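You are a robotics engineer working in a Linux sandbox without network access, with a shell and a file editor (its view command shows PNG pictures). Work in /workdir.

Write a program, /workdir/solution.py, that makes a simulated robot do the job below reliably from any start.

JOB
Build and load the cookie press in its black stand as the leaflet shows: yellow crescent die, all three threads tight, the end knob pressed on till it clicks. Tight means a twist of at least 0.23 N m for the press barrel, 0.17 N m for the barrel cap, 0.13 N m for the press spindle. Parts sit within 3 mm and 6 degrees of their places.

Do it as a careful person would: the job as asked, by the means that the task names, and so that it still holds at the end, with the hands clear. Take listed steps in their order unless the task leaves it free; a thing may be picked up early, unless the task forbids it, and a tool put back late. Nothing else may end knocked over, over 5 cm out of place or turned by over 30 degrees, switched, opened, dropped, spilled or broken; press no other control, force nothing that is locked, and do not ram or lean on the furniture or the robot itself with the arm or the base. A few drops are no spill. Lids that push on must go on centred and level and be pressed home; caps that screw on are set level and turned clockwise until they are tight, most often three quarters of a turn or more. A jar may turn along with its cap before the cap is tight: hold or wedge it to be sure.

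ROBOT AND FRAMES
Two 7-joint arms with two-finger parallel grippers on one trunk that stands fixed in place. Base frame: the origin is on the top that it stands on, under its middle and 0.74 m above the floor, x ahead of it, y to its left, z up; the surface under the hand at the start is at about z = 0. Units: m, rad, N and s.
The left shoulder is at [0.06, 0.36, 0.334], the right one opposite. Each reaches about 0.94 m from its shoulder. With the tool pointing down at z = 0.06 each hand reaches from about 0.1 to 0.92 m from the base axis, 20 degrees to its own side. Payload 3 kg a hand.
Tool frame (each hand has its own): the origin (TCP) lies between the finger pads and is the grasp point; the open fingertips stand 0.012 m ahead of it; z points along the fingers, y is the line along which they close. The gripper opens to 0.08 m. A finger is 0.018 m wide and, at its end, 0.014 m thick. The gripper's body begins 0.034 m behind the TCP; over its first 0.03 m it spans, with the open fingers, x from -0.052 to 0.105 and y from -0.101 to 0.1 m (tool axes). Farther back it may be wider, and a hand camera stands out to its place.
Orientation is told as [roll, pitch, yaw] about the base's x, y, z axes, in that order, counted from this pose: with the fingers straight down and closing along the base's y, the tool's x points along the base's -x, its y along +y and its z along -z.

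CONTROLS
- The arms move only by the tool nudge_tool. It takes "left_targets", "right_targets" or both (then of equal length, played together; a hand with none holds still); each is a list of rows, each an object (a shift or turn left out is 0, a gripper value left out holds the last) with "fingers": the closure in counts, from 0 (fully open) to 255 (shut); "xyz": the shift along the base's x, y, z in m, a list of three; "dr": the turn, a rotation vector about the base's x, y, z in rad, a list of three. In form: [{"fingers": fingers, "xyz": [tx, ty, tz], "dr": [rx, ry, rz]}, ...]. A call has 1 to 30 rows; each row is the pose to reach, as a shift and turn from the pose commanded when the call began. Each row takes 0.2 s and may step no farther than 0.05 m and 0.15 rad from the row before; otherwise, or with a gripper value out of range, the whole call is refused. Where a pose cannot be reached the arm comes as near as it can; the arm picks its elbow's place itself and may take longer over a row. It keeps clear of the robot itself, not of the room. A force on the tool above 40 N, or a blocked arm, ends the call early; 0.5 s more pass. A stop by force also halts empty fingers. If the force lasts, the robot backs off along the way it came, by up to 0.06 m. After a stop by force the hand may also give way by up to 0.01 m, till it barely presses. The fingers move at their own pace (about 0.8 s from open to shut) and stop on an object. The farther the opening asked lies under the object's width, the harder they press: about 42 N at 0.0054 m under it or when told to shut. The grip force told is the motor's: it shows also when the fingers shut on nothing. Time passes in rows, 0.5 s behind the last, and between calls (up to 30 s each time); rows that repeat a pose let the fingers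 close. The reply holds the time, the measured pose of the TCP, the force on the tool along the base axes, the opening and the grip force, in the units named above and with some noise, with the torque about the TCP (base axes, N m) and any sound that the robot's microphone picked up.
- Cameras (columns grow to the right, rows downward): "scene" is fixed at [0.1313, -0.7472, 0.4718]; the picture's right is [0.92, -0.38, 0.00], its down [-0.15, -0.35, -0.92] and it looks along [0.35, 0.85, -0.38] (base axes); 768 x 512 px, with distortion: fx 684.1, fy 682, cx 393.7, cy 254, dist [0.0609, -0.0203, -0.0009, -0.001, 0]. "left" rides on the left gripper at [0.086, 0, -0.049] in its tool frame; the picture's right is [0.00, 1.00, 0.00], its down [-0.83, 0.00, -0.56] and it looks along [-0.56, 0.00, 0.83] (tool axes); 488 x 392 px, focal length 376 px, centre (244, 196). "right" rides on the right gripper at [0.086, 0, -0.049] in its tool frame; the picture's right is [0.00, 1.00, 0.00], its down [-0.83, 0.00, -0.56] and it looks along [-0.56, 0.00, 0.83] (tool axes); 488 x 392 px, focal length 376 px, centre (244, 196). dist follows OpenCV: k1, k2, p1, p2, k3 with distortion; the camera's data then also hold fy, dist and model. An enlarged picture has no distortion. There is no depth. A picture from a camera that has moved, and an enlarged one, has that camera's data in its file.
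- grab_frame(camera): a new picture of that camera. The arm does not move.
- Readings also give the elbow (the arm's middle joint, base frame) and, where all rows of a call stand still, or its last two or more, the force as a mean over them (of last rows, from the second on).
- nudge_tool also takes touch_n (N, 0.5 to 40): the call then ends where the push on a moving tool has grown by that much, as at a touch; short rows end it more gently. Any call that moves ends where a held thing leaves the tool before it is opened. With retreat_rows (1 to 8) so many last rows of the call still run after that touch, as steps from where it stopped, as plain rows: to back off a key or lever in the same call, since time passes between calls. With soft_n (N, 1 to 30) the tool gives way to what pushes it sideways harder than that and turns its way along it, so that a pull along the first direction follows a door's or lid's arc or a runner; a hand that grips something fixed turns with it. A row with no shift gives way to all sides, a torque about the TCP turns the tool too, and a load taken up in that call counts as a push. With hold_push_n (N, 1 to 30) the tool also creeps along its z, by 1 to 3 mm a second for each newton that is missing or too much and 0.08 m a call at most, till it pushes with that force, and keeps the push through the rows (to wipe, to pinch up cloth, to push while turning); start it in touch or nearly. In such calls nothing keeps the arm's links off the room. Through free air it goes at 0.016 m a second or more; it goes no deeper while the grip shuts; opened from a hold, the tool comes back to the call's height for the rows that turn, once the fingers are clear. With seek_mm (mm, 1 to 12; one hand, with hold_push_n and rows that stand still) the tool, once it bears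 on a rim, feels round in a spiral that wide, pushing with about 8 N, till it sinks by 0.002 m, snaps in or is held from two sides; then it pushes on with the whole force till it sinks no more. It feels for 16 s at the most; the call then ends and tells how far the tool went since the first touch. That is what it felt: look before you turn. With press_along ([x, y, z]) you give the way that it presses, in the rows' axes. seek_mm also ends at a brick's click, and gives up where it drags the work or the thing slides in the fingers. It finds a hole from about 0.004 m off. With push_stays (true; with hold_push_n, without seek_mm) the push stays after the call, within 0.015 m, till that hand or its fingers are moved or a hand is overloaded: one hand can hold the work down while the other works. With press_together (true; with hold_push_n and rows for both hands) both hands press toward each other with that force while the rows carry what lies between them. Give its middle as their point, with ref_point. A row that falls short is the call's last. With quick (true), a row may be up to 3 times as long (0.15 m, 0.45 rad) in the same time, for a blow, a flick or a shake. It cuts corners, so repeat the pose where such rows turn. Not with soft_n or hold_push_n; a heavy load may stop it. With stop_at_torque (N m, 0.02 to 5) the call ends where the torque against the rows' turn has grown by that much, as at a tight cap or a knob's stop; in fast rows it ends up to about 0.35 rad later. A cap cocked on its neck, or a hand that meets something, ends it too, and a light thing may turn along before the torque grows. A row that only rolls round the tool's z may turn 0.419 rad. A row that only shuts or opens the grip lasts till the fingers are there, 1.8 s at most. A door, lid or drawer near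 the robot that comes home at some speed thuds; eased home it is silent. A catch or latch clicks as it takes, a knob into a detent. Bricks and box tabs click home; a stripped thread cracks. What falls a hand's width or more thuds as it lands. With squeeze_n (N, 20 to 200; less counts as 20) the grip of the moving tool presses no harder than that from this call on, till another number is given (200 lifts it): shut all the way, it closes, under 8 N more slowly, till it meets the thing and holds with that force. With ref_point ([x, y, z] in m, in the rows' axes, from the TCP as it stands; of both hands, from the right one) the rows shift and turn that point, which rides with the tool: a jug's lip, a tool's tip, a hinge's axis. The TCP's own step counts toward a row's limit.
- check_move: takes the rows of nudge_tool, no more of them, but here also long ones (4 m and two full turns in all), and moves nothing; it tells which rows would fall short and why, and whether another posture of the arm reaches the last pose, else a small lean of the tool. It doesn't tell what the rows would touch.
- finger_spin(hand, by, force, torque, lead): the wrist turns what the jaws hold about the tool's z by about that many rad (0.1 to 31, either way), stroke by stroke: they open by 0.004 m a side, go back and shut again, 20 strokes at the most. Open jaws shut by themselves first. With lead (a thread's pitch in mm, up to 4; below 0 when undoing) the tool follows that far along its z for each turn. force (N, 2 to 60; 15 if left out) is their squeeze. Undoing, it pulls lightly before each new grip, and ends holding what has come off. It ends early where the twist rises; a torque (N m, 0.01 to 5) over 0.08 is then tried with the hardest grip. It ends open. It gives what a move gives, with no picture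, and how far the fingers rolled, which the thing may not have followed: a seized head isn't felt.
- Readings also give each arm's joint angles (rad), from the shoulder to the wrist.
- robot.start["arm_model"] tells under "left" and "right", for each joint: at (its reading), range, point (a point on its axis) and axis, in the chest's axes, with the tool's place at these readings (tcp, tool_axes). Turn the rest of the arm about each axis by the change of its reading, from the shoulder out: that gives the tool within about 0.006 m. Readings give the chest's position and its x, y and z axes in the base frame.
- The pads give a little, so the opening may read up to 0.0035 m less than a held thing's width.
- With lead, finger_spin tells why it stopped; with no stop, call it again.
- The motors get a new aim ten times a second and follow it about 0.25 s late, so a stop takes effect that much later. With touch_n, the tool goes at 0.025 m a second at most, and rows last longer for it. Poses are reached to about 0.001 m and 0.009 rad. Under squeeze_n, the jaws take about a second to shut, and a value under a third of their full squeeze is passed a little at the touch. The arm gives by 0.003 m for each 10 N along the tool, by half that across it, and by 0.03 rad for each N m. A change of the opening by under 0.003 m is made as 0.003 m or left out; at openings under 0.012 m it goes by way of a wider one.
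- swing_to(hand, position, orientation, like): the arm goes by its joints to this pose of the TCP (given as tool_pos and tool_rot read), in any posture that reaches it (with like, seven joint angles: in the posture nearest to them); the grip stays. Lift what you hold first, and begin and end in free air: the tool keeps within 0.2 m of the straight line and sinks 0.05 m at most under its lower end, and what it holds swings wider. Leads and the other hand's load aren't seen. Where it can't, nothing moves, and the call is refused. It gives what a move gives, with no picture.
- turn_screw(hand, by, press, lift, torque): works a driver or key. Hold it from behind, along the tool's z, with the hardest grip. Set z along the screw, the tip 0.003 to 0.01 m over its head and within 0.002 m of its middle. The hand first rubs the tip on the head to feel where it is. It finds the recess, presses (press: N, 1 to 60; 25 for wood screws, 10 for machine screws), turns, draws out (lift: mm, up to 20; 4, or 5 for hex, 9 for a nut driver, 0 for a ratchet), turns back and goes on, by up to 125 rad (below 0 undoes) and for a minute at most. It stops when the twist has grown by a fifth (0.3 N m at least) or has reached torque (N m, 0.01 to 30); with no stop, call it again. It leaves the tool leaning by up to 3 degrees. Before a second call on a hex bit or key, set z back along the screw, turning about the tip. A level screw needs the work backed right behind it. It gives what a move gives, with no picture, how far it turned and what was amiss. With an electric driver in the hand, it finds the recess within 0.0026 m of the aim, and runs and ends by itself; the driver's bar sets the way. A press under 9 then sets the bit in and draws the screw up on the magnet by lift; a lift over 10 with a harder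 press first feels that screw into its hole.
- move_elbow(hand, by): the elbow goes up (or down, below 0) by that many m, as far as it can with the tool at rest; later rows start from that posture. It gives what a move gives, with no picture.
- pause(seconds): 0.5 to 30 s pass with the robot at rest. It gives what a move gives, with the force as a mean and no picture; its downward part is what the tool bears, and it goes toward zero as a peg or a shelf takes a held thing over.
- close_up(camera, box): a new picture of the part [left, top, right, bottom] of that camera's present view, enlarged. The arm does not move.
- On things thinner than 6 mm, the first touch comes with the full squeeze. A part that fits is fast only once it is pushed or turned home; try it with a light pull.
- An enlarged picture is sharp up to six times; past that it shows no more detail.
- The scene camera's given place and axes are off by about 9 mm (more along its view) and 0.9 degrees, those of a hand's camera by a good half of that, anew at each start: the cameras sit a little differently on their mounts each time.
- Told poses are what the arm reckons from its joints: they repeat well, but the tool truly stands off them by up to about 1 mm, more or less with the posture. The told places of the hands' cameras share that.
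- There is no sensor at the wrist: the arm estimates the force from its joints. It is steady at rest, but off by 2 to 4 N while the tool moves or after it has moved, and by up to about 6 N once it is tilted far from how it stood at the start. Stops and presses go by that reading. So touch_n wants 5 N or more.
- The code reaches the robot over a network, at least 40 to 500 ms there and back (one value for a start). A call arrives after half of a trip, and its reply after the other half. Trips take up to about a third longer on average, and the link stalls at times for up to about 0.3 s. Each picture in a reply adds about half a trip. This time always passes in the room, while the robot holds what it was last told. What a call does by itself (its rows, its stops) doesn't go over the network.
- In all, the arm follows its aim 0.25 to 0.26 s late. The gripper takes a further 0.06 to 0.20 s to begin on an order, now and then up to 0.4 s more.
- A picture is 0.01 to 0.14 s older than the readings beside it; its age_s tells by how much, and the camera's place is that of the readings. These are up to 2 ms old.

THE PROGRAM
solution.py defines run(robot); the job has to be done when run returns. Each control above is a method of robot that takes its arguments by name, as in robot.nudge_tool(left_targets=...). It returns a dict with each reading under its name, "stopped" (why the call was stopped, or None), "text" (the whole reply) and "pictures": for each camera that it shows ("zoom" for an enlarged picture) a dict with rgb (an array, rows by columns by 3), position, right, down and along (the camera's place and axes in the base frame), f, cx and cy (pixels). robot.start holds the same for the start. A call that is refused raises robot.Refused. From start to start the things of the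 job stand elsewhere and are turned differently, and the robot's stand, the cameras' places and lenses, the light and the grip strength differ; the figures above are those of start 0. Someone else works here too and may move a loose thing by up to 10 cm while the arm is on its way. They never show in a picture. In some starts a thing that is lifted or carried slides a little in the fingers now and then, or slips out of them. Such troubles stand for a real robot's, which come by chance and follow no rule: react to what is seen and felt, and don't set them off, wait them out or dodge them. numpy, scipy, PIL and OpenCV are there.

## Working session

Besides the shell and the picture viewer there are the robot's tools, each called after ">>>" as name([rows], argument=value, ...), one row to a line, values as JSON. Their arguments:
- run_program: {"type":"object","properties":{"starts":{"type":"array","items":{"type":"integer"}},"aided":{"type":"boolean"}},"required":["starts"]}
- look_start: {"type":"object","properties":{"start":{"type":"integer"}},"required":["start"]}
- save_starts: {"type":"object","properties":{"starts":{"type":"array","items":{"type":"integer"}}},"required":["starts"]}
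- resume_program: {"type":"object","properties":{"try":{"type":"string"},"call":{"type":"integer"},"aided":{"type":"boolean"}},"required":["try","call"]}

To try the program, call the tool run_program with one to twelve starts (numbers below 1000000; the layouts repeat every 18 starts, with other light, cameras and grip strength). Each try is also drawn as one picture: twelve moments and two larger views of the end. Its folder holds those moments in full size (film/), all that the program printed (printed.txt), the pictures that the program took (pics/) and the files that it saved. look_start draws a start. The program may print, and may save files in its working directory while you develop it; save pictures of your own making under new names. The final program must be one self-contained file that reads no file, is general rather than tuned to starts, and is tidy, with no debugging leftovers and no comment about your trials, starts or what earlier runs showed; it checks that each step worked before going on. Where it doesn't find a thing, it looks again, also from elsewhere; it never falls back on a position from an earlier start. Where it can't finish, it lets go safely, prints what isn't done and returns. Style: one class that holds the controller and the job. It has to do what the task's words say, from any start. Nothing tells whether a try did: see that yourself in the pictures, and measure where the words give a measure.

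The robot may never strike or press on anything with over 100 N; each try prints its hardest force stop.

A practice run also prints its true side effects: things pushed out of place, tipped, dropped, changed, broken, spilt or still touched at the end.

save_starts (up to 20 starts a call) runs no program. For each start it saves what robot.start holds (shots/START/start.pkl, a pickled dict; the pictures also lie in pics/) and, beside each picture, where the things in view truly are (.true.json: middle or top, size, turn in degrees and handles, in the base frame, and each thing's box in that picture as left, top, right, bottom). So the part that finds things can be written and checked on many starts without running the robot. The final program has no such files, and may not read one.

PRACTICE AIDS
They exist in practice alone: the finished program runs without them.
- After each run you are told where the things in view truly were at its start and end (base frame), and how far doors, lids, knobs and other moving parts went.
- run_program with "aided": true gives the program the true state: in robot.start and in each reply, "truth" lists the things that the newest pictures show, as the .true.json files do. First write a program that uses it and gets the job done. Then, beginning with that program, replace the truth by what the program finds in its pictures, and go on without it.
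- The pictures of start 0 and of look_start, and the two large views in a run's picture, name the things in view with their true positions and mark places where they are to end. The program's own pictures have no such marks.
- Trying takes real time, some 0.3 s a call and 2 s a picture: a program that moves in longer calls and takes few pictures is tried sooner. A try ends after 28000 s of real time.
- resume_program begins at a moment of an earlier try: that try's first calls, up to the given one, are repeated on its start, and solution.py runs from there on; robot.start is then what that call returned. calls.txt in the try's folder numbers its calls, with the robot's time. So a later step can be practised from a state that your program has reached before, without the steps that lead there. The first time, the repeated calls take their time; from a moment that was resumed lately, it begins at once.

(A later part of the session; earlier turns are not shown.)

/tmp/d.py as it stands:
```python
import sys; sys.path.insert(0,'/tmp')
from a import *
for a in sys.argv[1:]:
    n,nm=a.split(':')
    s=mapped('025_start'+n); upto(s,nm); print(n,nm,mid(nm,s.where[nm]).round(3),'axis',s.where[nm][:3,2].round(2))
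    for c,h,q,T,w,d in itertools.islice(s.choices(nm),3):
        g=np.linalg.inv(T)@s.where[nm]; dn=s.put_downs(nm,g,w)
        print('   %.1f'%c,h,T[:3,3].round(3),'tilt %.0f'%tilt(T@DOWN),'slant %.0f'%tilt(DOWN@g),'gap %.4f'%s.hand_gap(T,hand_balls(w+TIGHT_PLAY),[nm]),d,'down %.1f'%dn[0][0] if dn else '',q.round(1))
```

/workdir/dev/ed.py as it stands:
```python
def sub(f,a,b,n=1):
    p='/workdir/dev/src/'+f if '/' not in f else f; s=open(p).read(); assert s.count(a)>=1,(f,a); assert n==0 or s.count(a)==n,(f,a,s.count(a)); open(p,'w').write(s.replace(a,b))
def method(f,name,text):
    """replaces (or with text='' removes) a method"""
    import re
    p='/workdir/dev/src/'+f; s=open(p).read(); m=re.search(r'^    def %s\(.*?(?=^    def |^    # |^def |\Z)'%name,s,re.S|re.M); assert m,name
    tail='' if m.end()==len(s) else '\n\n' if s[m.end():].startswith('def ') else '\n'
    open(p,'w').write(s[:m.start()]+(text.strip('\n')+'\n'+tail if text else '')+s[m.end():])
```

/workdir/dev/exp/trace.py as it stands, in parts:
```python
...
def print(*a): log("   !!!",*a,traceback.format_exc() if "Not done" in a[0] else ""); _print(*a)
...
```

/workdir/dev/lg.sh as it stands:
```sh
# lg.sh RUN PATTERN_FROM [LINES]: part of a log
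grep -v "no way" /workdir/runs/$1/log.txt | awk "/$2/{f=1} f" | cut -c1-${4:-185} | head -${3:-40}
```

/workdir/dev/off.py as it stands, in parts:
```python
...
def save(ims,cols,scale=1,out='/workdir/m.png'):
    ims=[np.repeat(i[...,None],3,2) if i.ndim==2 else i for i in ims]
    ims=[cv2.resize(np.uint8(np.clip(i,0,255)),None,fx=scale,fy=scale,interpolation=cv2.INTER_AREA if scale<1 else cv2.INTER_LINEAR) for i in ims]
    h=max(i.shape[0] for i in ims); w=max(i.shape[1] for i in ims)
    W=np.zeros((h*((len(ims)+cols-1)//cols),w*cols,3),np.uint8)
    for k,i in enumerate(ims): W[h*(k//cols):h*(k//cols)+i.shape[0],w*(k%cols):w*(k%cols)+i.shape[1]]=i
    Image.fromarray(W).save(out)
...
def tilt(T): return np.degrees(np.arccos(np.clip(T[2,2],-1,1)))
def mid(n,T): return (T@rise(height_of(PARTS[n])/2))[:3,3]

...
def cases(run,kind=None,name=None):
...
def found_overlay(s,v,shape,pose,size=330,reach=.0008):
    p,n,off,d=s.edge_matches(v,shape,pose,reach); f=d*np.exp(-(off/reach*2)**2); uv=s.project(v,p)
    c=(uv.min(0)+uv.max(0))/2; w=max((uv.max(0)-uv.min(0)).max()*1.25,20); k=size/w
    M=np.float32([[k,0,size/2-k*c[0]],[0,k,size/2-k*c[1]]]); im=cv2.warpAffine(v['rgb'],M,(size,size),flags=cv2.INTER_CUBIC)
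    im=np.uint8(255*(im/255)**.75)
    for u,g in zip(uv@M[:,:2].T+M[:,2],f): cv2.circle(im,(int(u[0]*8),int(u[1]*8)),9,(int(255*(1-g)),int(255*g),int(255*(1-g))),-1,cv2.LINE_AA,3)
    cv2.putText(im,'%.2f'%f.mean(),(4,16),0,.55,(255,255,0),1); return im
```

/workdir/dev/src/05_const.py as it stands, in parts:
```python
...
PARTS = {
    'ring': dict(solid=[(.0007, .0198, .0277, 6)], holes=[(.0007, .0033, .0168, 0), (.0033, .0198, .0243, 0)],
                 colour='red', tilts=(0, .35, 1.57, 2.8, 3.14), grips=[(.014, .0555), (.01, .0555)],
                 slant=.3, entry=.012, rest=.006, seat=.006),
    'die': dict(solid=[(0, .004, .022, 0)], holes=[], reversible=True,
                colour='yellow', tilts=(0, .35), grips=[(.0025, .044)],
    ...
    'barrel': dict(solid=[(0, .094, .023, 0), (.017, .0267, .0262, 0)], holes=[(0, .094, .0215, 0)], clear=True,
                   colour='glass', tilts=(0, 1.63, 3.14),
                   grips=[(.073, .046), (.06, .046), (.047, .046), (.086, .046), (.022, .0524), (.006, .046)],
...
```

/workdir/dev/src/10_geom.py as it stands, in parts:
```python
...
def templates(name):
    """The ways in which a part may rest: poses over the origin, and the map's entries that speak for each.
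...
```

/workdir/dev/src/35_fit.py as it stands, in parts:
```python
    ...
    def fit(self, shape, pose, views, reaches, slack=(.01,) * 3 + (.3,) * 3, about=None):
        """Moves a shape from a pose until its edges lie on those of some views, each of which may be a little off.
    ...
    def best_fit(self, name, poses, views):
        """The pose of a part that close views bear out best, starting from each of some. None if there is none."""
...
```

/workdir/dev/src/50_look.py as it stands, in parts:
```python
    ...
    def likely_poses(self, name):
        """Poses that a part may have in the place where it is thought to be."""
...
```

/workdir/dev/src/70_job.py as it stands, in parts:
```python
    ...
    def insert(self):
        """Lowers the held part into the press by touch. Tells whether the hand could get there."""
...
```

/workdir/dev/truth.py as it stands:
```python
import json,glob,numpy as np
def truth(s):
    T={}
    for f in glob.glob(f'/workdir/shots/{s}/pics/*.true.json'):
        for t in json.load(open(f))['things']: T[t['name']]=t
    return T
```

>>> run_program(starts=[37,42,43,45,46,47,49,50], aided=true)

```text
start 37: the program ran to its end; ended at 891 s after 355 calls; force stops 0; side effects: none; picture: runs/034_start37/film.png
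truly, at the start (base frame, m): nose ring middle [0.37, 0.082, 0.018], turned -31.0 degrees; crescent die middle [0.245, 0.173, 0.018], turned -92.0 degrees; dough log middle [0.343, 0.176, 0.034], turned -114.0 degrees; press piston middle [0.222, -0.125, 0.025], turned 129.0 degrees; cross handle middle [0.266, -0.263, 0.015], turned -151.0 degrees; press barrel middle [0.38, 0.365, 0.025], turned -135.0 degrees; barrel cap middle [0.38, -0.113, 0.023], turned -38.0 degrees; press spindle middle [0.36, -0.31, 0.063], turned -90.0 degrees; end knob middle [0.453, -0.227, 0.009], turned -61.0 degrees; cookie press leaflet middle [0.582, -0.031, 0.133], turned -96.0 degrees; spindle board middle [0.32, -0.225, 0.019], turned -90.0 degrees; thumb nut middle [0.46, 0.37, 0.008], turned -90.0 degrees; die board middle [0.29, 0.172, 0.008], turned -92.0 degrees; upper bearing block middle [0.393, 0.405, 0.019], turned -90.0 degrees; star die middle [0.248, 0.258, 0.018], turned -92.0 degrees; flower die middle [0.242, 0.088, 0.018], turned -92.0 degrees
truly, at the end (base frame, m): nose ring middle [0.33, -0.02, 0.016], turned -30.0 degrees; crescent die middle [0.331, -0.02, 0.011], turned -87.0 degrees; dough log middle [0.343, 0.176, 0.034], turned -114.0 degrees; press piston middle [0.217, -0.131, 0.024], turned 140.0 degrees; cross handle middle [0.266, -0.263, 0.015], turned -151.0 degrees; press barrel middle [0.193, -0.092, 0.052], turned 88.0 degrees; barrel cap middle [0.38, -0.113, 0.023], turned -38.0 degrees; press spindle middle [0.36, -0.31, 0.063], turned -90.0 degrees; end knob middle [0.453, -0.227, 0.009], turned -61.0 degrees; plain roller middle [0.356, 0.929, 0.036], turned -90.0 degrees; handwheel roller middle [0.266, 0.92, 0.036], turned -90.0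 degrees; dough chute middle [0.47, 0.86, 0.017], turned -90.0 degrees; roller rest middle [0.31, 0.935, 0.02], turned -90.0 degrees
Trying again: the left arm was stopped on its way: stopped (left hand): the held thing left the tool; the commanded pose is now the measured one
Not done: barrel, dough, piston, cap, spindle, handle, knob (the barrel was not found)

start 42: the program ran to its end; ended at 1406 s after 515 calls; force stops 0; side effects: none; picture: runs/034_start42/film.png
truly, at the start (base frame, m): nose ring middle [0.365, 0.049, 0.017], turned 146.0 degrees; crescent die middle [0.275, 0.185, 0.018], turned -90.0 degrees; dough log middle [0.352, 0.178, 0.034], turned -143.0 degrees; press piston middle [0.274, -0.324, 0.028], turned 156.0 degrees; cross handle middle [0.219, -0.135, 0.014], turned 105.0 degrees; press barrel middle [0.457, 0.329, 0.025], turned 48.0 degrees; barrel cap middle [0.405, -0.125, 0.02], turned 179.0 degrees; press spindle middle [0.328, -0.313, 0.063], turned -97.0 degrees; end knob middle [0.292, -0.122, 0.017], turned -121.0 degrees; cookie press leaflet middle [0.583, -0.038, 0.133], turned -95.0 degrees; spindle board middle [0.299, -0.224, 0.019], turned -97.0 degrees; thumb nut middle [0.46, 0.37, 0.008], turned -90.0 degrees; die board middle [0.32, 0.185, 0.008], turned -90.0 degrees; flower die middle [0.275, 0.1, 0.018], turned -90.0 degrees; upper bearing block middle [0.393, 0.405, 0.019], turned -90.0 degrees
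truly, at the end (base frame, m): nose ring middle [0.33, -0.02, 0.016], turned 150.0 degrees; crescent die middle [0.33, -0.021, 0.011], turned -78.0 degrees; dough log middle [0.332, -0.019, 0.039], turned -155.0 degrees; cross handle middle [0.33, -0.02, 0.198], turned -174.0 degrees; press barrel middle [0.33, -0.02, 0.06], turned 158.0 degrees; barrel cap middle [0.33, -0.02, 0.112], turned 160.0 degrees; press spindle middle [0.33, -0.02, 0.16], turned -172.0 degrees; end knob middle [0.33, -0.02, 0.214], turned -123.0 degrees
Trying again: the barrel is no longer where it was
The press is built and loaded.

start 43: the program ran to its end; ended at 1322 s after 528 calls; force stops 0; side effects: none; picture: runs/034_start43/film.png
truly, at the start (base frame, m): nose ring middle [0.373, 0.123, 0.018], turned -27.0 degrees; crescent die middle [0.268, 0.217, 0.018], turned -98.0 degrees; dough log middle [0.443, 0.201, 0.017], turned 82.0 degrees; press piston middle [0.303, -0.085, 0.024], turned 95.0 degrees; cross handle middle [0.244, -0.268, 0.015], turned 64.0 degrees; press barrel middle [0.365, 0.289, 0.056], turned -98.0 degrees; barrel cap middle [0.401, -0.15, 0.023], turned 58.0 degrees; press spindle middle [0.36, -0.31, 0.063], turned -90.0 degrees; end knob middle [0.219, -0.167, 0.009], turned -179.0 degrees; cookie press leaflet middle [0.598, 0.065, 0.133], turned -84.0 degrees; spindle board middle [0.32, -0.225, 0.019], turned -90.0 degrees; thumb nut middle [0.46, 0.37, 0.008], turned -90.0 degrees; die board middle [0.313, 0.211, 0.008], turned -98.0 degrees; upper bearing block middle [0.393, 0.405, 0.019], turned -90.0 degrees
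truly, at the end (base frame, m): nose ring middle [0.33, -0.02, 0.016], turned 29.0 degrees; crescent die middle [0.33, -0.02, 0.011], turned -76.0 degrees; dough log middle [0.329, -0.019, 0.039], turned 18.0 degrees; press piston middle [0.33, -0.02, 0.085], turned 155.0 degrees; cross handle middle [0.33, -0.02, 0.198], turned 126.0 degrees; press barrel middle [0.33, -0.02, 0.06], turned -144.0 degrees; barrel cap middle [0.33, -0.02, 0.112], turned 34.0 degrees; press spindle middle [0.33, -0.02, 0.16], turned -174.0 degrees; end knob middle [0.33, -0.02, 0.214], turned -120.0 degrees; plain roller middle [0.356, 0.929, 0.036], turned -90.0 degrees; handwheel roller middle [0.266, 0.92, 0.036], turned -90.0 degrees; dough chute middle [0.47, 0.86, 0.017], turned -90.0 degrees; roller rest middle [0.31, 0.935, 0.02], turned -90.0 degrees
The press is built and loaded.

start 45: the program ran to its end; ended at 1774 s after 635 calls; force stops 0; side effects: none; picture: runs/034_start45/film.png
truly, at the start (base frame, m): nose ring middle [0.318, 0.217, 0.018], turned 77.0 degrees; crescent die middle [0.201, 0.321, 0.018], turned -93.0 degrees; dough log middle [0.263, 0.306, 0.034], turned -111.0 degrees; press piston middle [0.22, -0.261, 0.028], turned -126.0 degrees; cross handle middle [0.222, -0.084, 0.015], turned -37.0 degrees; press barrel middle [0.275, 0.38, 0.033], turned 98.0 degrees; barrel cap middle [0.344, -0.052, 0.023], turned 55.0 degrees; press spindle middle [0.283, -0.252, 0.063], turned -111.0 degrees; end knob middle [0.268, -0.189, 0.017], turned -49.0 degrees; cookie press leaflet middle [0.529, 0.042, 0.133], turned -86.0 degrees; thumb nut middle [0.41, 0.47, 0.008], turned -90.0 degrees; upper bearing block middle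 [0.343, 0.505, 0.019], turned -90.0 degrees; dough chute middle [0.42, 0.58, 0.017], turned -90.0 degrees; die board middle [0.246, 0.319, 0.008], turned -93.0 degrees; upper bearing block middle [0.343, 0.575, 0.019], turned -90.0 degrees; middle bearing block middle [0.275, 0.505, 0.021], turned -90.0 degrees
truly, at the end (base frame, m): nose ring middle [0.28, 0.08, 0.016], turned 89.0 degrees; crescent die middle [0.28, 0.08, 0.011], turned -26.0 degrees; dough log middle [0.279, 0.08, 0.039], turned -134.0 degrees; cross handle middle [0.28, 0.08, 0.198], turned -39.0 degrees; press barrel middle [0.28, 0.08, 0.06], turned 34.0 degrees; barrel cap middle [0.28, 0.08, 0.112], turned 44.0 degrees; press spindle middle [0.28, 0.08, 0.16], turned -159.0 degrees; end knob middle [0.28, 0.08, 0.214], turned 11.0 degrees; dough roller leaflet middle [0.584, 0.77, 0.133], turned -90.0 degrees; bridge bar middle [0.417, 0.77, 0.006], turned -90.0 degrees
Trying again: the fingers did not get round the die
The press is built and loaded.

start 46: the program ran to its end; ended at 1457 s after 489 calls; force stops 0; side effects: none; picture: runs/034_start46/film.png
truly, at the start (base frame, m): nose ring middle [0.293, 0.18, 0.018], turned -179.0 degrees; crescent die middle [0.179, 0.214, 0.018], turned -85.0 degrees; dough log middle [0.238, 0.277, 0.034], turned 112.0 degrees; press piston middle [0.245, -0.217, 0.028], turned 119.0 degrees; cross handle middle [0.305, -0.293, 0.012], turned 92.0 degrees; press barrel middle [0.303, 0.402, 0.025], turned 65.0 degrees; barrel cap middle [0.271, -0.075, 0.023], turned 110.0 degrees; press spindle middle [0.252, -0.268, 0.063], turned -87.0 degrees; end knob middle [0.073, -0.161, 0.01], turned 88.0 degrees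; cookie press leaflet middle [0.454, 0.02, 0.133], turned -95.0 degrees; thumb nut middle [0.36, 0.42, 0.008], turned -90.0 degrees; die board middle [0.224, 0.218, 0.008], turned -85.0 degrees
truly, at the end (base frame, m): nose ring middle [0.23, 0.03, 0.016], turned -151.0 degrees; crescent die middle [0.229, 0.03, 0.011], turned -45.0 degrees; dough log middle [0.23, 0.031, 0.039], turned 101.0 degrees; cross handle middle [0.23, 0.03, 0.198], turned 168.0 degrees; press barrel middle [0.23, 0.03, 0.06], turned 151.0 degrees; barrel cap middle [0.23, 0.03, 0.111], turned 104.0 degrees; press spindle middle [0.23, 0.03, 0.16], turned -123.0 degrees; end knob middle [0.23, 0.03, 0.214], turned 148.0 degrees; dough roller leaflet middle [0.534, 0.72, 0.133], turned -90.0 degrees; bridge bar middle [0.367, 0.72, 0.006], turned -90.0 degrees
The press is built and loaded.

start 47: the program ran to its end; ended at 1732 s after 641 calls; force stops 0; side effects: none; picture: runs/034_start47/film.png
truly, at the start (base frame, m): nose ring middle [0.295, 0.121, 0.015], turned 173.0 degrees; crescent die middle [0.208, 0.255, 0.018], turned -86.0 degrees; dough log middle [0.393, 0.219, 0.017], turned 95.0 degrees; press piston middle [0.238, -0.052, 0.028], turned -177.0 degrees; cross handle middle [0.23, -0.219, 0.015], turned -54.0 degrees; press barrel middle [0.387, 0.387, 0.025], turned 23.0 degrees; barrel cap middle [0.35, -0.111, 0.023], turned 115.0 degrees; press spindle middle [0.31, -0.26, 0.063], turned -90.0 degrees; end knob middle [0.236, -0.335, 0.009], turned -119.0 degrees; cookie press leaflet middle [0.56, 0.023, 0.133], turned -95.0 degrees; thumb nut middle [0.41, 0.42, 0.008], turned -90.0 degrees; spindle board middle [0.27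, -0.175, 0.019], turned -90.0 degrees; die board middle [0.253, 0.258, 0.008], turned -86.0 degrees; flower die middle [0.214, 0.17, 0.018], turned -86.0 degrees
truly, at the end (base frame, m): nose ring middle [0.281, 0.03, 0.016], turned 150.0 degrees; crescent die middle [0.281, 0.03, 0.011], turned -95.0 degrees; dough log middle [0.281, 0.03, 0.039], turned 61.0 degrees; press piston middle [0.28, 0.029, 0.085], turned -167.0 degrees; cross handle middle [0.28, 0.03, 0.198], turned -6.0 degrees; press barrel middle [0.281, 0.03, 0.06], turned 115.0 degrees; barrel cap middle [0.281, 0.03, 0.111], turned 106.0 degrees; press spindle middle [0.281, 0.03, 0.16], turned -125.0 degrees; end knob middle [0.281, 0.03, 0.214], turned 86.0 degrees; plain roller middle [0.306, 0.979, 0.036], turned -90.0 degrees; dough roller leaflet middle [0.584, 0.72, 0.133], turned -90.0 degrees; dough chute middle [0.42, 0.91, 0.017], turned -90.0 degrees; bridge bar middle [0.417, 0.72, 0.006], turned -90.0 degrees
Trying again: the fingers missed the barrel
The press is built and loaded.

start 49: the program ran to its end; ended at 1478 s after 560 calls; force stops 0; side effects: none; picture: runs/034_start49/film.png
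truly, at the start (base frame, m): nose ring middle [0.387, 0.268, 0.015], turned -154.0 degrees; crescent die middle [0.233, 0.342, 0.018], turned -84.0 degrees; dough log middle [0.415, 0.361, 0.017], turned 94.0 degrees; press piston middle [0.247, -0.028, 0.028], turned -19.0 degrees; cross handle middle [0.31, -0.107, 0.015], turned -7.0 degrees; press barrel middle [0.296, 0.463, 0.033], turned -166.0 degrees; barrel cap middle [0.352, 0.064, 0.022], turned -61.0 degrees; press spindle middle [0.36, -0.16, 0.063], turned -90.0 degrees; end knob middle [0.369, -0.215, 0.009], turned 92.0 degrees; cookie press leaflet middle [0.589, 0.16, 0.133], turned -81.0 degrees; thumb nut middle [0.46, 0.52, 0.008], turned -90.0 degrees; die board middle [0.278, 0.347, 0.008], turned -84.0 degrees; flower die middle [0.242, 0.258, 0.018], turned -84.0 degrees; upper bearing block middle [0.393, 0.555, 0.019], turned -90.0 degrees; spindle board middle [0.32, -0.075, 0.019], turned -90.0 degrees; star die middle [0.224, 0.427, 0.018], turned -84.0 degrees
truly, at the end (base frame, m): nose ring middle [0.33, 0.13, 0.016], turned -91.0 degrees; crescent die middle [0.33, 0.131, 0.011], turned -53.0 degrees; dough log middle [0.329, 0.128, 0.039], turned -46.0 degrees; press piston middle [0.33, 0.13, 0.085], turned 12.0 degrees; cross handle middle [0.33, 0.13, 0.198], turned 29.0 degrees; press barrel middle [0.33, 0.13, 0.06], turned -84.0 degrees; barrel cap middle [0.33, 0.13, 0.112], turned -34.0 degrees; press spindle middle [0.33, 0.13, 0.16], turned -153.0 degrees; end knob middle [0.33, 0.13, 0.214], turned 131.0 degrees
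The press is built and loaded.

start 50: the program ran to its end; ended at 1954 s after 815 calls; force stops 0; side effects: none; picture: runs/034_start50/film.png
truly, at the start (base frame, m): nose ring middle [0.322, 0.207, 0.018], turned -86.0 degrees; crescent die middle [0.214, 0.326, 0.018], turned -89.0 degrees; dough log middle [0.315, 0.341, 0.034], turned -166.0 degrees; press piston middle [0.366, -0.105, 0.025], turned 170.0 degrees; cross handle middle [0.251, -0.134, 0.015], turned 87.0 degrees; press barrel middle [0.344, 0.47, 0.025], turned 63.0 degrees; barrel cap middle [0.367, 0.038, 0.02], turned -77.0 degrees; press spindle middle [0.31, -0.16, 0.063], turned -90.0 degrees; end knob middle [0.283, -0.211, 0.012], turned 169.0 degrees; cookie press leaflet middle [0.562, 0.148, 0.133], turned -91.0 degrees; thumb nut middle [0.41, 0.52, 0.008], turned -90.0 degrees; die board middle [0.259, 0.327, 0.008], turned -89.0 degrees; middle bearing block middle [0.275, 0.555, 0.021], turned -90.0 degrees; star die middle [0.214, 0.411, 0.018], turned -89.0 degrees
truly, at the end (base frame, m): nose ring middle [0.28, 0.13, 0.016], turned -89.0 degrees; crescent die middle [0.281, 0.129, 0.011], turned -44.0 degrees; dough log middle [0.281, 0.13, 0.039], turned 170.0 degrees; press piston middle [0.281, 0.129, 0.085], turned 177.0 degrees; cross handle middle [0.28, 0.13, 0.198], turned 146.0 degrees; press barrel middle [0.28, 0.13, 0.06], turned 77.0 degrees; barrel cap middle [0.28, 0.13, 0.111], turned -52.0 degrees; press spindle middle [0.28, 0.13, 0.16], turned -153.0 degrees; end knob middle [0.28, 0.13, 0.214], turned 22.0 degrees; dough roller leaflet middle [0.584, 0.82, 0.133], turned -90.0 degrees; bridge bar middle [0.417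, 0.82, 0.006], turned -90.0 degrees
The press is built and loaded.
```

```bash
cd /workdir; bash dev/lg.sh 034_start37 "study barrel" 40 170; cat dev/lost.py; cat > /tmp/t.py <<'E'
import sys; sys.path.insert(0,'/workdir/dev')
from off import *
for c in cases('034_start37','study','barrel'): print(c['call'],mid('barrel',c['s'].where['barrel']),'%.0f'%tilt(c['s'].where['barrel']),end=' | ')
E
python3 /tmp/t.py
```

```text
 154  332 study barrel mid [0.3799 0.365  0.025 ] t93.0 y81.0 true [0.38, 0.365, 0.025] t93 y-135.0 share 0.37 (14s)
 156  351 approach right tool [0.3541 0.3672 0.0330 t16.5 y-11.6] grip [-21.7 0.0 3.2 | 56.4 -0.0 87.3] direct False (4s)
          last look: shift [-0.3 -0.   0.1] share 0.45
 165  362 pick open 0.0505 force 28.8 grip [-21.7 0.0 3.9 | 56.5 0.0 87.4] 
 170  370 check_grip [-21.5 0.0 3.9 | 56.4 -0.0 87.2] mid [ 0.1964 -0.0284  0.0652] true [0.196, -0.028, 0.065] t91 y145.0 share 0.39 
 173  375 glide right goal [0.2092 -0.0052 0.0279 t9.8 y-120.0] at [0.2090 -0.0052 0.0334 t9.8 y-120.2] touch F[3.1, 3.3, 2.0] 
 175  379 put_down done 
 186  406 study barrel mid [ 0.1955 -0.0299  0.0248] t92.5 y-30.9 true [0.195, -0.03, 0.025] t93 y141.0 share 0.36 (14s)
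 189  437 approach left tool [0.1830 -0.0544 0.0303 t19.5 y-123.5] grip [-71.9 0.0 19.7 | 56.4 -0.0 87.2] direct False (6s)
          last look: shift [-0.2  0.4  0. ] share 0.44
 198  448 pick open 0.0452 force 27.3 grip [-72.0 0.0 19.8 | 56.4 -0.0 87.2] 
 215  461 check_grip [-71.7 0.0 20.7 | 56.3 0.0 87.0] mid [ 0.1962 -0.0287  0.0657] true [0.196, -0.029, 0.066] t90 y180.0 share 0.47 
 217  466 glide left goal [0.1960 -0.0554 0.0279 t10.0 y-90.0] at [0.1959 -0.0558 0.0316 t10.4 y-89.9] touch F[0.5, 0.2, 1.8] 
 219  470 put_down done (7s)
 225  480 study barrel mid [ 0.1879 -0.0296  0.0253] t92.7 y-0.3 true [0.188, -0.029, 0.025] t93 y12.0 share 0.35 (23s)
 226  513 approach left tool [0.1883 -0.0594 0.0300 t32.7 y-89.1] grip [-63.2 0.0 43.5 | 49.6 -0.0 77.7] direct False (5s)
 235  523 pick open 0.0441 force 28.4 grip [-63.0 0.0 43.5 | 49.6 0.0 77.7] 
 237  527 call head pan, tilt: [0.052, 1.117] / heard: thud / stopped (left hand): the held thing left the tool; the commanded pose is now the measured one 
   !!! Trying again: the left arm was stopped on its way: stopped (left hand): the held thing left the tool; the commanded pose is now the measured one 
 266  569 map_table 12 views; missing []; leaflets ['[0.4840 -0.0200 0.0000 t0.0 y-7.0]', '[0.5400 0.6700 0.0000 t0.0 y0.0]'] (25s)
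 276  612 study barrel unknown true [0.193, -0.092, 0.052] t156 y88.0 share 0.13 (15s)
 276  612 map_table 12 views; missing []; leaflets ['[0.4840 -0.0200 0.0000 t0.0 y-7.0]', '[0.5400 0.6700 0.0000 t0.0 y0.0]'] (26s)
 283  654 study barrel unknown true [0.193, -0.092, 0.052] t156 y88.0 share 0.12 (13s)
 283  654 map_table 12 views; missing ['barrel']; leaflets ['[0.4840 -0.0200 0.0000 t0.0 y-7.0]', '[0.5400 0.6700 0.0000 t0.0 y0.0]'] (23s)
 289  697 study barrel unknown true [0.193, -0.092, 0.052] t156 y88.0 share 0.19 (10s)
 315  738 map_table 12 views; missing []; leaflets ['[0.4840 -0.0200 0.0000 t0.0 y-7.0]', '[0.5400 0.6700 0.0000 t0.0 y0.0]'] (27s)
 321  776 study barrel unknown true [0.193, -0.092, 0.052] t156 y88.0 share 0.19 (14s)
 321  776 map_table 12 views; missing ['barrel']; leaflets ['[0.4840 -0.0200 0.0000 t0.0 y-7.0]', '[0.5400 0.6700 0.0000 t0.0 y0.0]'] (26s)
 325  814 study barrel unknown true [0.193, -0.092, 0.052] t156 y88.0 share 0.24 (9s)
 353  859 map_table 12 views; missing ['barrel']; leaflets ['[0.4840 -0.0200 0.0000 t0.0 y-7.0]', '[0.5400 0.6700 0.0000 t0.0 y0.0]'] (27s)
   !!! Not done: barrel, dough, piston, cap, spindle, handle, knob (the barrel was not found) Traceback (most recent call last):
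  File "solution.py", line 1539, in run
    self.mount_part(name)
    ~~~~~~~~~~~~~~~^^^^^^
  File "solution.py", line 1527, in mount_part
    raise LookupError(f'the {name} was not found')
LookupError: the barrel was not found

"""lost.py RUNS: finds the sought part again in every re-survey"""
import sys,re; sys.path.insert(0,'/workdir/dev')
from off import *
from multiprocessing import Pool
def survey_before(run,call,s):
    R=replies('/workdir/runs/'+run); last=max(i for i in range(call+1) if R[i][0]=='grab_frame'); G=[i for i in range(last+1) if R[i][0]=='grab_frame'][-12:]
    return [v for v in views_between(run,G[0],last,s) if not v['zoom']]
def lost_cases(run):
    L=open('/workdir/runs/%s/log.txt'%run).read().split('\n'); maps=sorted({int(l.split()[0]) for l in L if ' map_table ' in l}); C=list(cases(run,'study'))
    first=None; seen=set()
    for call in maps:
        c=next((c for c in C if c['call']>call),None)
        if c is None or not c['truth']: continue
        s=c['s']; S=survey_before(run,call,s); s.wall=max(f[0,3] for f in s.leaflets)+.19
        if S[0]['call'] in seen: continue
        seen.add(S[0]['call'])
        if first is None: s.map_table(S); first=s.first_chart; continue
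        if c['name']=='ring' and c is C[0]: continue
        s.first_chart=first; s.where.pop(c['name'],None); yield call,c,s,S
def work(run):
    out=[]
    for call,c,s,S in lost_cases(run):
        n=c['name']; t=c['truth']; where=dict(s.where); loc=s.locate; keep={}
        def spy(name,views,chart,wrong=()):
            if name==n: keep.update(where=dict(s.where))
            return loc(name,views,chart,wrong)
        s.locate=spy; s.map_table(S); s.locate=loc; chart=s.chart(S,s.find_boards(S)); s.where=keep['where']; line='%s %d %s %s t%s'%(run,call,n,t['centre'],t['tilt'])
        for f in (None,.6,.85):
            FADE[0]=f; ch=chart if f is None else s.changes(chart); wrong=[]; rank='-'
            for k in range(3):
                p=s.locate(n,S,ch,wrong)
                if p is None: break
                if np.linalg.norm(mid(n,p)[:2]-t['centre'][:2])<.015: rank=k; break
                wrong.append(mid(n,p))
            line+=' | %s'%rank
        print(line,flush=True)
if __name__=='__main__':
    with Pool(2) as p: p.map(work,sys.argv[1:],1)
154 [0.3806 0.3644 0.0246] 91 | 186 [ 0.1956 -0.0281  0.0259] 91 | 225 [ 0.1959 -0.0286  0.0263] 90 | 225 [ 0.1878 -0.0296  0.0252] 93 | 276 [ 0.3724 -0.621   0.0281] 92 | 283 [ 0.2748 -0.6212  0.0272] 92 | 289 [ 0.3298 -0.0204  0.06  ] 0 | 321 [ 0.1823 -0.0823  0.0575] 177 | 325 [ 0.3298 -0.0204  0.06  ] 0 | 
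```

```bash
cd /workdir; python3 - <<'E'
import sys; sys.path.insert(0,'dev')
from ed import *
sub('05_const.py',"tilts=(0, 1.63, 3.14),","tilts=(0, .33, 1.63, 2.81, 3.14),")
E
cat > /tmp/t.py <<'E'
import sys; sys.path.insert(0,'/workdir/dev')
from off import *
c=[c for c in cases('034_start37','study','barrel') if c['call']==321][0]; s=c['s']; V=c['views']; print(len(templates('barrel')),len(s.likely_poses('barrel')))
t=time.time(); p=s.best_fit('barrel',s.likely_poses('barrel'),V); print(time.time()-t)
if p is None: p=s.where['barrel']; print('none')
print(mid('barrel',p),tilt(p),s.fit(PARTS['barrel'],p,V,(.0008,))[1].mean())
save([v['rgb'] for v in V]+[found_overlay(s,v,PARTS['barrel'],p,390) for v in V],3,.8)
E
python3 /tmp/t.py; for r in runs/02[7-9]* runs/03[014]*; do echo -n "${r#runs/}:$(awk '/study barrel/{f=1} /study dough/{f=0} f&&/ pick /{n++} END{print n+0}' $r/log.txt) "; done
```

```text
110 57
11.38412618637085
[ 0.1926 -0.0922  0.0524] 156.0441476108037 0.3667202001913471
027_start14:3 027_start16:3 027_start6:2 027_start9:5 028_start18:0 028_start19:2 028_start21:1 028_start26:3 028_start28:3 028_start31:4 028_start34:3 028_start35:3 029_start20:3 029_start22:2 029_start23:3 029_start25:1 029_start29:0 029_start30:5 029_start33:5 029_start52:4 030_start29:3 030_start32:3 030_start34:3 031_start36:2 031_start38:2 031_start40:2 031_start41:3 034_start37:3 034_start42:2 034_start43:1 034_start45:6 034_start46:2 034_start47:4 034_start49:2 034_start50:13 
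```

View /workdir/m.png

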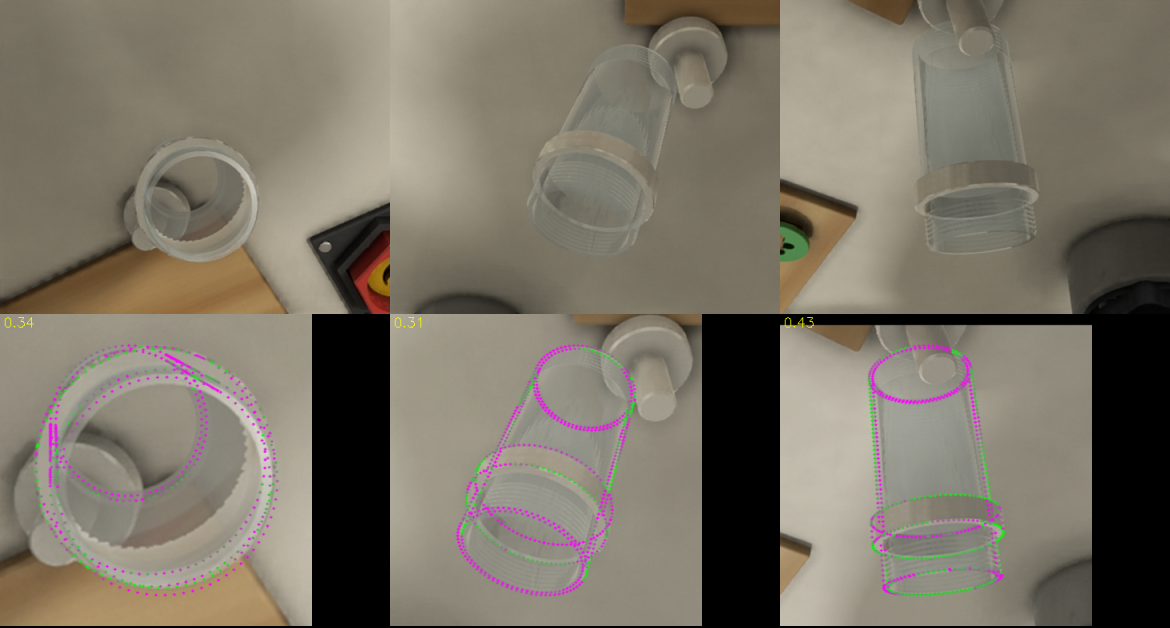

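```bash
cd /workdir; for r in 034_start50 034_start45 029_start33; do echo $r; awk '/study barrel/{f=1} /study dough/{f=0} f' runs/$r/log.txt | grep -E "study|approach|glide|!!!|roll|in_the" | sed 's/ true.*//; s/ at \[.*//' | cut -c1-140 | head -44; done
```

```text
034_start50
 144  304 study barrel mid [0.3448 0.4702 0.0259] t92.3 y-118.0
 150  337 approach left tool [0.3697 0.4569 0.0331 t27.7 y152.0] grip [-19.1 0.0 -4.0 | 49.6 -0.0 90.1] direct False (3s)
 167  360 glide left goal [0.2760 -0.0407 0.0341 t29.9 y90.0]
 180  385 study barrel mid [ 0.2697 -0.0107  0.0333] t93.2 y-178.6
 182  408 approach right tool [0.2696 0.0191 0.0377 t33.2 y-89.9] grip [63.2 -0.0 43.5 | -49.6 0.0 -78.8] direct False (3s)
 198  432 glide right goal [0.2793 -0.0064 0.0785 t60.1 y60.0]
 206  447 study barrel mid [ 0.2756 -0.013   0.0553] t0.0 y0.1
 214  485 approach left tool [0.2756 -0.0130 0.0883 t0.0 y-14.9] grip [0.0 -0.0 80.0 | 0.0 0.0 165.0] direct True (5s)
 236  505 glide left goal [0.2763 -0.0120 0.0814 t0.1 y-0.0]
 244  524 study barrel mid [ 0.2758 -0.0115  0.0549] t0.0 y-8.1
 245  541 approach left tool [0.2758 -0.0115 0.0879 t0.0 y-83.1] grip [0.0 0.0 80.0 | 0.0 0.0 105.0] direct True (3s)
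 271  565 glide left goal [0.2760 -0.0116 0.0823 t0.3 y-90.0]
 279  580 study barrel mid [ 0.2773 -0.0119  0.0546] t0.0 y-0.1
 280  600 approach left tool [0.2773 -0.0119 0.0876 t0.0 y149.9] grip [-0.0 -0.0 80.0 | 0.0 0.0 -30.0] direct True (3s)
 302  621 glide left goal [0.2757 -0.0118 0.0816 t0.1 y150.0]
 310  636 study barrel mid [ 0.2759 -0.0117  0.0547] t0.0 y0.1
 311  657 approach left tool [0.2759 -0.0117 0.0877 t0.0 y-59.9] grip [0.0 0.0 80.0 | 0.0 0.0 120.0] direct True (4s)
 334  678 glide left goal [0.2760 -0.0119 0.0810 t0.0 y-60.0]
 342  692 study barrel mid [ 0.2765 -0.0113  0.0547] t0.0 y0.1
 343  708 approach left tool [0.2765 -0.0113 0.0877 t0.0 y-29.9] grip [0.0 0.0 80.0 | 0.0 0.0 150.0] direct True 
 366  729 glide left goal [0.2758 -0.0119 0.0818 t0.1 y-30.0]
 374  747 study barrel mid [ 0.2754 -0.012   0.0549] t0.0 y-0.2
 375  769 approach left tool [0.2754 -0.0120 0.0879 t0.0 y29.8] grip [0.0 0.0 80.0 | 0.0 0.0 -150.0] direct True (3s)
 397  789 glide left goal [0.2759 -0.0121 0.0829 t0.1 y30.0]
 405  807 study barrel mid [ 0.2761 -0.0116  0.0547] t0.0 y23.0
 406  830 approach left tool [0.2761 -0.0116 0.0877 t0.0 y113.0] grip [-0.0 0.0 80.0 | 0.0 0.0 -90.0] direct True (3s)
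 430  853 glide left goal [0.2762 -0.0124 0.0817 t0.2 y120.0]
 438  868 study barrel mid [ 0.275  -0.0109  0.0545] t0.0 y30.2
 439  891 approach left tool [0.2750 -0.0109 0.0875 t0.0 y60.2] grip [0.0 0.0 80.0 | 0.0 0.0 -150.0] direct True (4s)
 461  911 glide left goal [0.2761 -0.0118 0.0823 t0.1 y60.0]
 469  930 study barrel mid [ 0.2765 -0.0107  0.0545] t0.0 y29.9
 470  950 approach left tool [0.2765 -0.0107 0.0875 t0.0 y89.9] grip [0.0 -0.0 80.0 | 0.0 0.0 -120.0] direct True (4s)
 492  970 glide left goal [0.2760 -0.0115 0.0815 t0.1 y90.0]
 500  984 study barrel mid [ 0.2752 -0.0114  0.0546] t0.0 y23.1
 501 1005 approach left tool [0.2752 -0.0114 0.0876 t0.0 y-111.9] grip [0.0 0.0 80.0 | 0.0 0.0 45.0] direct True (4s)
 523 1025 glide left goal [0.2281 0.0041 0.0820 t0.0 y-120.0]
 531 1039 study barrel mid [0.2275 0.0038 0.0544] t0.0 y-45.6
 540 1078 approach right tool [0.2275 0.0038 0.0874 t0.0 y-150.6] grip [-0.0 0.0 80.0 | 0.0 0.0 75.0] direct True (5s)
 557 1098 glide right goal [0.2806 0.1301 0.0911 t1.0 y-165.1]
 559 1166 call [0.2790 0.1294 0.0935 t0.6 y114.6] fingers rolled: 17.104 / strokes: 6 
 560 1192 call [0.2785 0.1288 0.0935 t0.7 y-141.8] fingers rolled: 2.042 / strokes: 3 / stopped: the twist at the wrist rose to the torque a
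 566 1203 study barrel mid [0.2806 0.13   0.0598] t0.1 y-0.0
034_start45
 116  252 study barrel unknown
 152  343 study barrel mid [0.2946 0.3832 0.0337] t92.2 y-170.3
 154  362 approach right tool [0.2944 0.3942 0.0396 t23.1 y-85.6] grip [56.4 0.0 -13.5 | -53.8 -0.0 -95.4] direct False (4s)
 171  383 glide right goal [0.1386 0.1106 0.0272 t19.9 y30.0]
 180  401 study die mid [0.201  0.321  0.0182] t0.0 y-119.6
 183  411 approach right tool [0.2019 0.3201 0.0256 t10.0 y-44.6] grip [0.4 -0.0 9.5 | -9.9 -0.0 -104.8] direct True 
   !!! Trying again: the fingers did not get round the die 
 197  431 study die mid [0.2007 0.3209 0.0181] t0.0 y-96.7
 201  443 approach right tool [0.2014 0.3200 0.0255 t10.0 y-51.7] grip [0.4 0.0 9.5 | -9.9 0.0 -134.6] direct True 
 219  461 glide right goal [0.2813 0.0798 0.0409 t10.1 y14.6]
 226  473 study die mid [0.2802 0.0785 0.0104] t2.5 y-0.2
 232  484 study barrel mid [0.148  0.1156 0.0256] t92.8 y-59.6
 235  507 approach right tool [0.1264 0.1029 0.0313 t7.2 y30.4] grip [71.9 0.0 -5.7 | -56.4 -0.0 -90.0] direct False (4s)
 249  524 glide right goal [0.1353 0.0940 0.0268 t9.8 y60.0]
 258  539 study barrel mid [0.1509 0.114  0.0253] t92.7 y-30.2
 259  571 approach right tool [0.1399 0.0914 0.0308 t16.6 y-117.6] grip [-71.9 -0.0 -5.7 | 56.4 0.0 92.6] direct False (6s)
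 278  595 glide right goal [0.1862 0.0072 0.0272 t10.0 y-30.0]
 294  630 study barrel mid [0.1689 0.0253 0.0254] t92.6 y59.0
 296  663 approach left tool [0.1944 0.0099 0.0301 t32.6 y149.0] grip [63.2 -0.0 43.5 | -49.6 -0.0 -90.2] direct False (6s)
 317  688 glide left goal [0.1673 0.0257 0.0710 t59.8 y60.0]
 329  714 study barrel mid [0.1657 0.0193 0.0472] t0.0 y-6.5
 333  740 approach right tool [0.1657 0.0193 0.0802 t0.0 y23.5] grip [0.0 0.0 80.0 | 0.0 0.0 -150.0] direct True (4s)
 352  760 glide right goal [0.2794 0.0794 0.0905 t1.0 y-0.4]
 354  838 call [0.2816 0.0800 0.0980 t0.6 y-152.6] fingers rolled: 18.675 / strokes: 8 / stopped: the twist at the wrist rose to the torque 
 360  848 study barrel mid [0.2805 0.0792 0.0602] t1.0 y-23.8
029_start33
 144  259 study barrel mid [0.3259 0.4268 0.0308] t98.9 y-148.9
 146  281 approach right tool [0.3400 0.4035 0.0412 t21.1 y-58.8] grip [19.1 -0.0 -4.0 | -49.6 -0.0 -89.7] direct False 
 165  303 glide right goal [0.1725 0.0982 0.0265 t30.4 y30.0]
 177  326 study barrel mid [0.1458 0.0823 0.0255] t93.2 y-59.8
 183  355 approach right tool [0.1243 0.0717 0.0305 t22.3 y25.0] grip [68.6 -0.0 -18.0 | -53.8 0.0 -94.8] direct False 
 203  375 glide right goal [0.1362 0.0636 0.0259 t19.8 y60.0]
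 218  401 study barrel mid [0.1468 0.0832 0.0256] t93.0 y-30.8
 223  424 approach right tool [0.1387 0.0593 0.0324 t30.6 y-114.5] grip [-71.9 0.0 -3.2 | 56.4 0.0 103.1] direct False 
 238  441 glide right goal [0.4152 -0.1360 0.0290 t10.2 y-150.0]
 252  466 study barrel mid [ 0.4399 -0.1331  0.0255] t93.1 y-65.7
 257  493 approach right tool [0.4159 -0.1440 0.0309 t15.3 y-151.5] grip [-73.0 0.0 7.0 | 57.3 -0.0 90.0] direct False 
 273  514 glide right goal [0.4370 -0.1257 0.0707 t80.0 y120.0]
 293  555 study barrel mid [ 0.44   -0.1305  0.0469] t0.0 y0.0
 295  572 approach left tool [0.4400 -0.1305 0.0799 t0.0 y-180.0] grip [-0.0 -0.0 80.0 | 0.0 0.0 -0.0] direct True 
 315  596 glide left goal [0.2793 0.0807 0.0908 t0.7 y150.2]
 317  682 call [0.2790 0.0807 0.0953 t0.5 y-37.6] fingers rolled: 19.391 / strokes: 9 / stopped: the twist at the wrist rose to the torque a
 329  708 study barrel mid [0.2797 0.0805 0.0605] t0.8 y-0.1
```

```bash
cd /workdir; awk '/^ 214 /{f=1} /^ 244 /{f=0} f' runs/034_start50/log.txt | cut -c1-260 | uniq -c; for r in runs/02[7-9]* runs/03[014]*; do echo -n "${r#runs/}:$(grep -c REFUSED $r/log.txt)/$(grep -c 'no way' $r/log.txt) "; done; cat dev/refus.py
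```

```text
      1  214  485 approach left tool [0.2756 -0.0130 0.0883 t0.0 y-14.9] grip [0.0 -0.0 80.0 | 0.0 0.0 165.0] direct True (5s)
      1  223  495 pick open 0.0461 force 32.4 grip [-0.5 0.0 79.5 | 0.1 -0.0 165.3] 
      1 REFUSED swing_to it found no way there; nothing moved
      1  224  495 travel no way left 
      1 REFUSED swing_to it found no way there; nothing moved
      1  225  495 travel no way left 
      1 REFUSED swing_to it found no way there; nothing moved
      1  226  495 travel no way left 
      1 REFUSED swing_to it found no way there; nothing moved
      1  227  495 travel no way left 
      1 REFUSED swing_to it found no way there; nothing moved
      1  228  495 travel no way left 
      1 REFUSED swing_to it found no way there; nothing moved
      1  229  495 travel no way left 
      1 REFUSED swing_to it found no way there; nothing moved
      1  230  495 travel no way left 
      1 REFUSED swing_to it found no way there; nothing moved
      1  231  495 travel no way left 
      1  234  501 check_grip [-0.2 0.0 79.2 | -0.3 0.0 165.3] mid [ 0.2756 -0.0119  0.0951] true [0.275, -0.012, 0.095] t0 y121.0 share 0.42 
      1  236  505 glide left goal [0.2763 -0.0120 0.0814 t0.1 y-0.0] at [0.2768 -0.0118 0.0876 t0.2 y0.0] touch F[-1.4, 5.2, 14.2] 
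      1  238  509 put_down done 
027_start14:1/2 027_start16:2/6 027_start6:10/22 027_start9:3/6 028_start18:0/0 028_start19:3/6 028_start21:3/6 028_start26:1/2 028_start28:0/0 028_start31:8/16 028_start34:0/0 028_start35:0/0 029_start20:0/1 029_start22:1/2 029_start23:0/0 029_start25:1/2 029_start29:0/0 029_start30:0/0 029_start33:0/0 029_start52:0/0 030_start29:8/16 030_start32:0/0 030_start34:1/2 031_start36:0/0 031_start38:0/0 031_start40:1/2 031_start41:0/0 034_start37:12/24 034_start42:0/0 034_start43:1/2 034_start45:5/10 034_start46:2/4 034_start47:6/12 034_start49:0/0 034_start50:80/160 import sys; sys.path.insert(0,'/workdir/dev')
from off import *
def show(s,h,q,tag):
    o,=set(SIDE)-{h}; q=np.array(q)[None]
    ours=s.arm_line(h,q)[0,3:]; theirs=s.arm_line(o,s.joints(o)[None])[0]
    T,P,A=s.forward(h,q)
    d=np.linalg.norm(ours[:,None]-theirs,axis=-1)
    print(tag,h,'q',q[0].round(2),'tcp',T[0,:3,3].round(3),'sh',d[:,:3].min(1).round(3),'arm %.3f'%d[:,3:].min(),'trunk %.3f'%np.hypot(*ours[:,:2].T).min(),'wrist',P[0,5].round(3),'elbow',P[0,3].round(2))
for run in sys.argv[1:]:
    R=replies('/workdir/runs/'+run); r=Fake(); r.start=R[0][2]; s=CookiePress(r); seen=set()
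    for i,(n,k,rep) in enumerate(R):
        if isinstance(rep,str):
            key=tuple(np.round(k.get('like',[0]),1))
            if n=='swing_to' and key not in seen: seen.add(key); show(s,k['hand'],s.joints(k['hand']),'%s %d from'%(run,i)); show(s,k['hand'],k['like'],'      refused')
        elif 'left_tool_pos' in rep:
            before=s.now; s.now=rep
            if n=='nudge_tool' and not rep['stopped']:
                h='left' if 'left_targets' in k else 'right'; x=np.array(k[h+'_targets'][-1].get('xyz',[0,0,0]))
                miss=np.linalg.norm(np.array(before[h+'_tool_pos'])+x-rep[h+'_tool_pos'])
                if miss>.004 and 'hold_push_n' not in k: show(s,h,s.joints(h),'%s %d short %.3f'%(run,i,miss)); print('    ',[l for l in rep['text'].split('\n') if not l.startswith(('left','right','clock','chest'))][:2])
```

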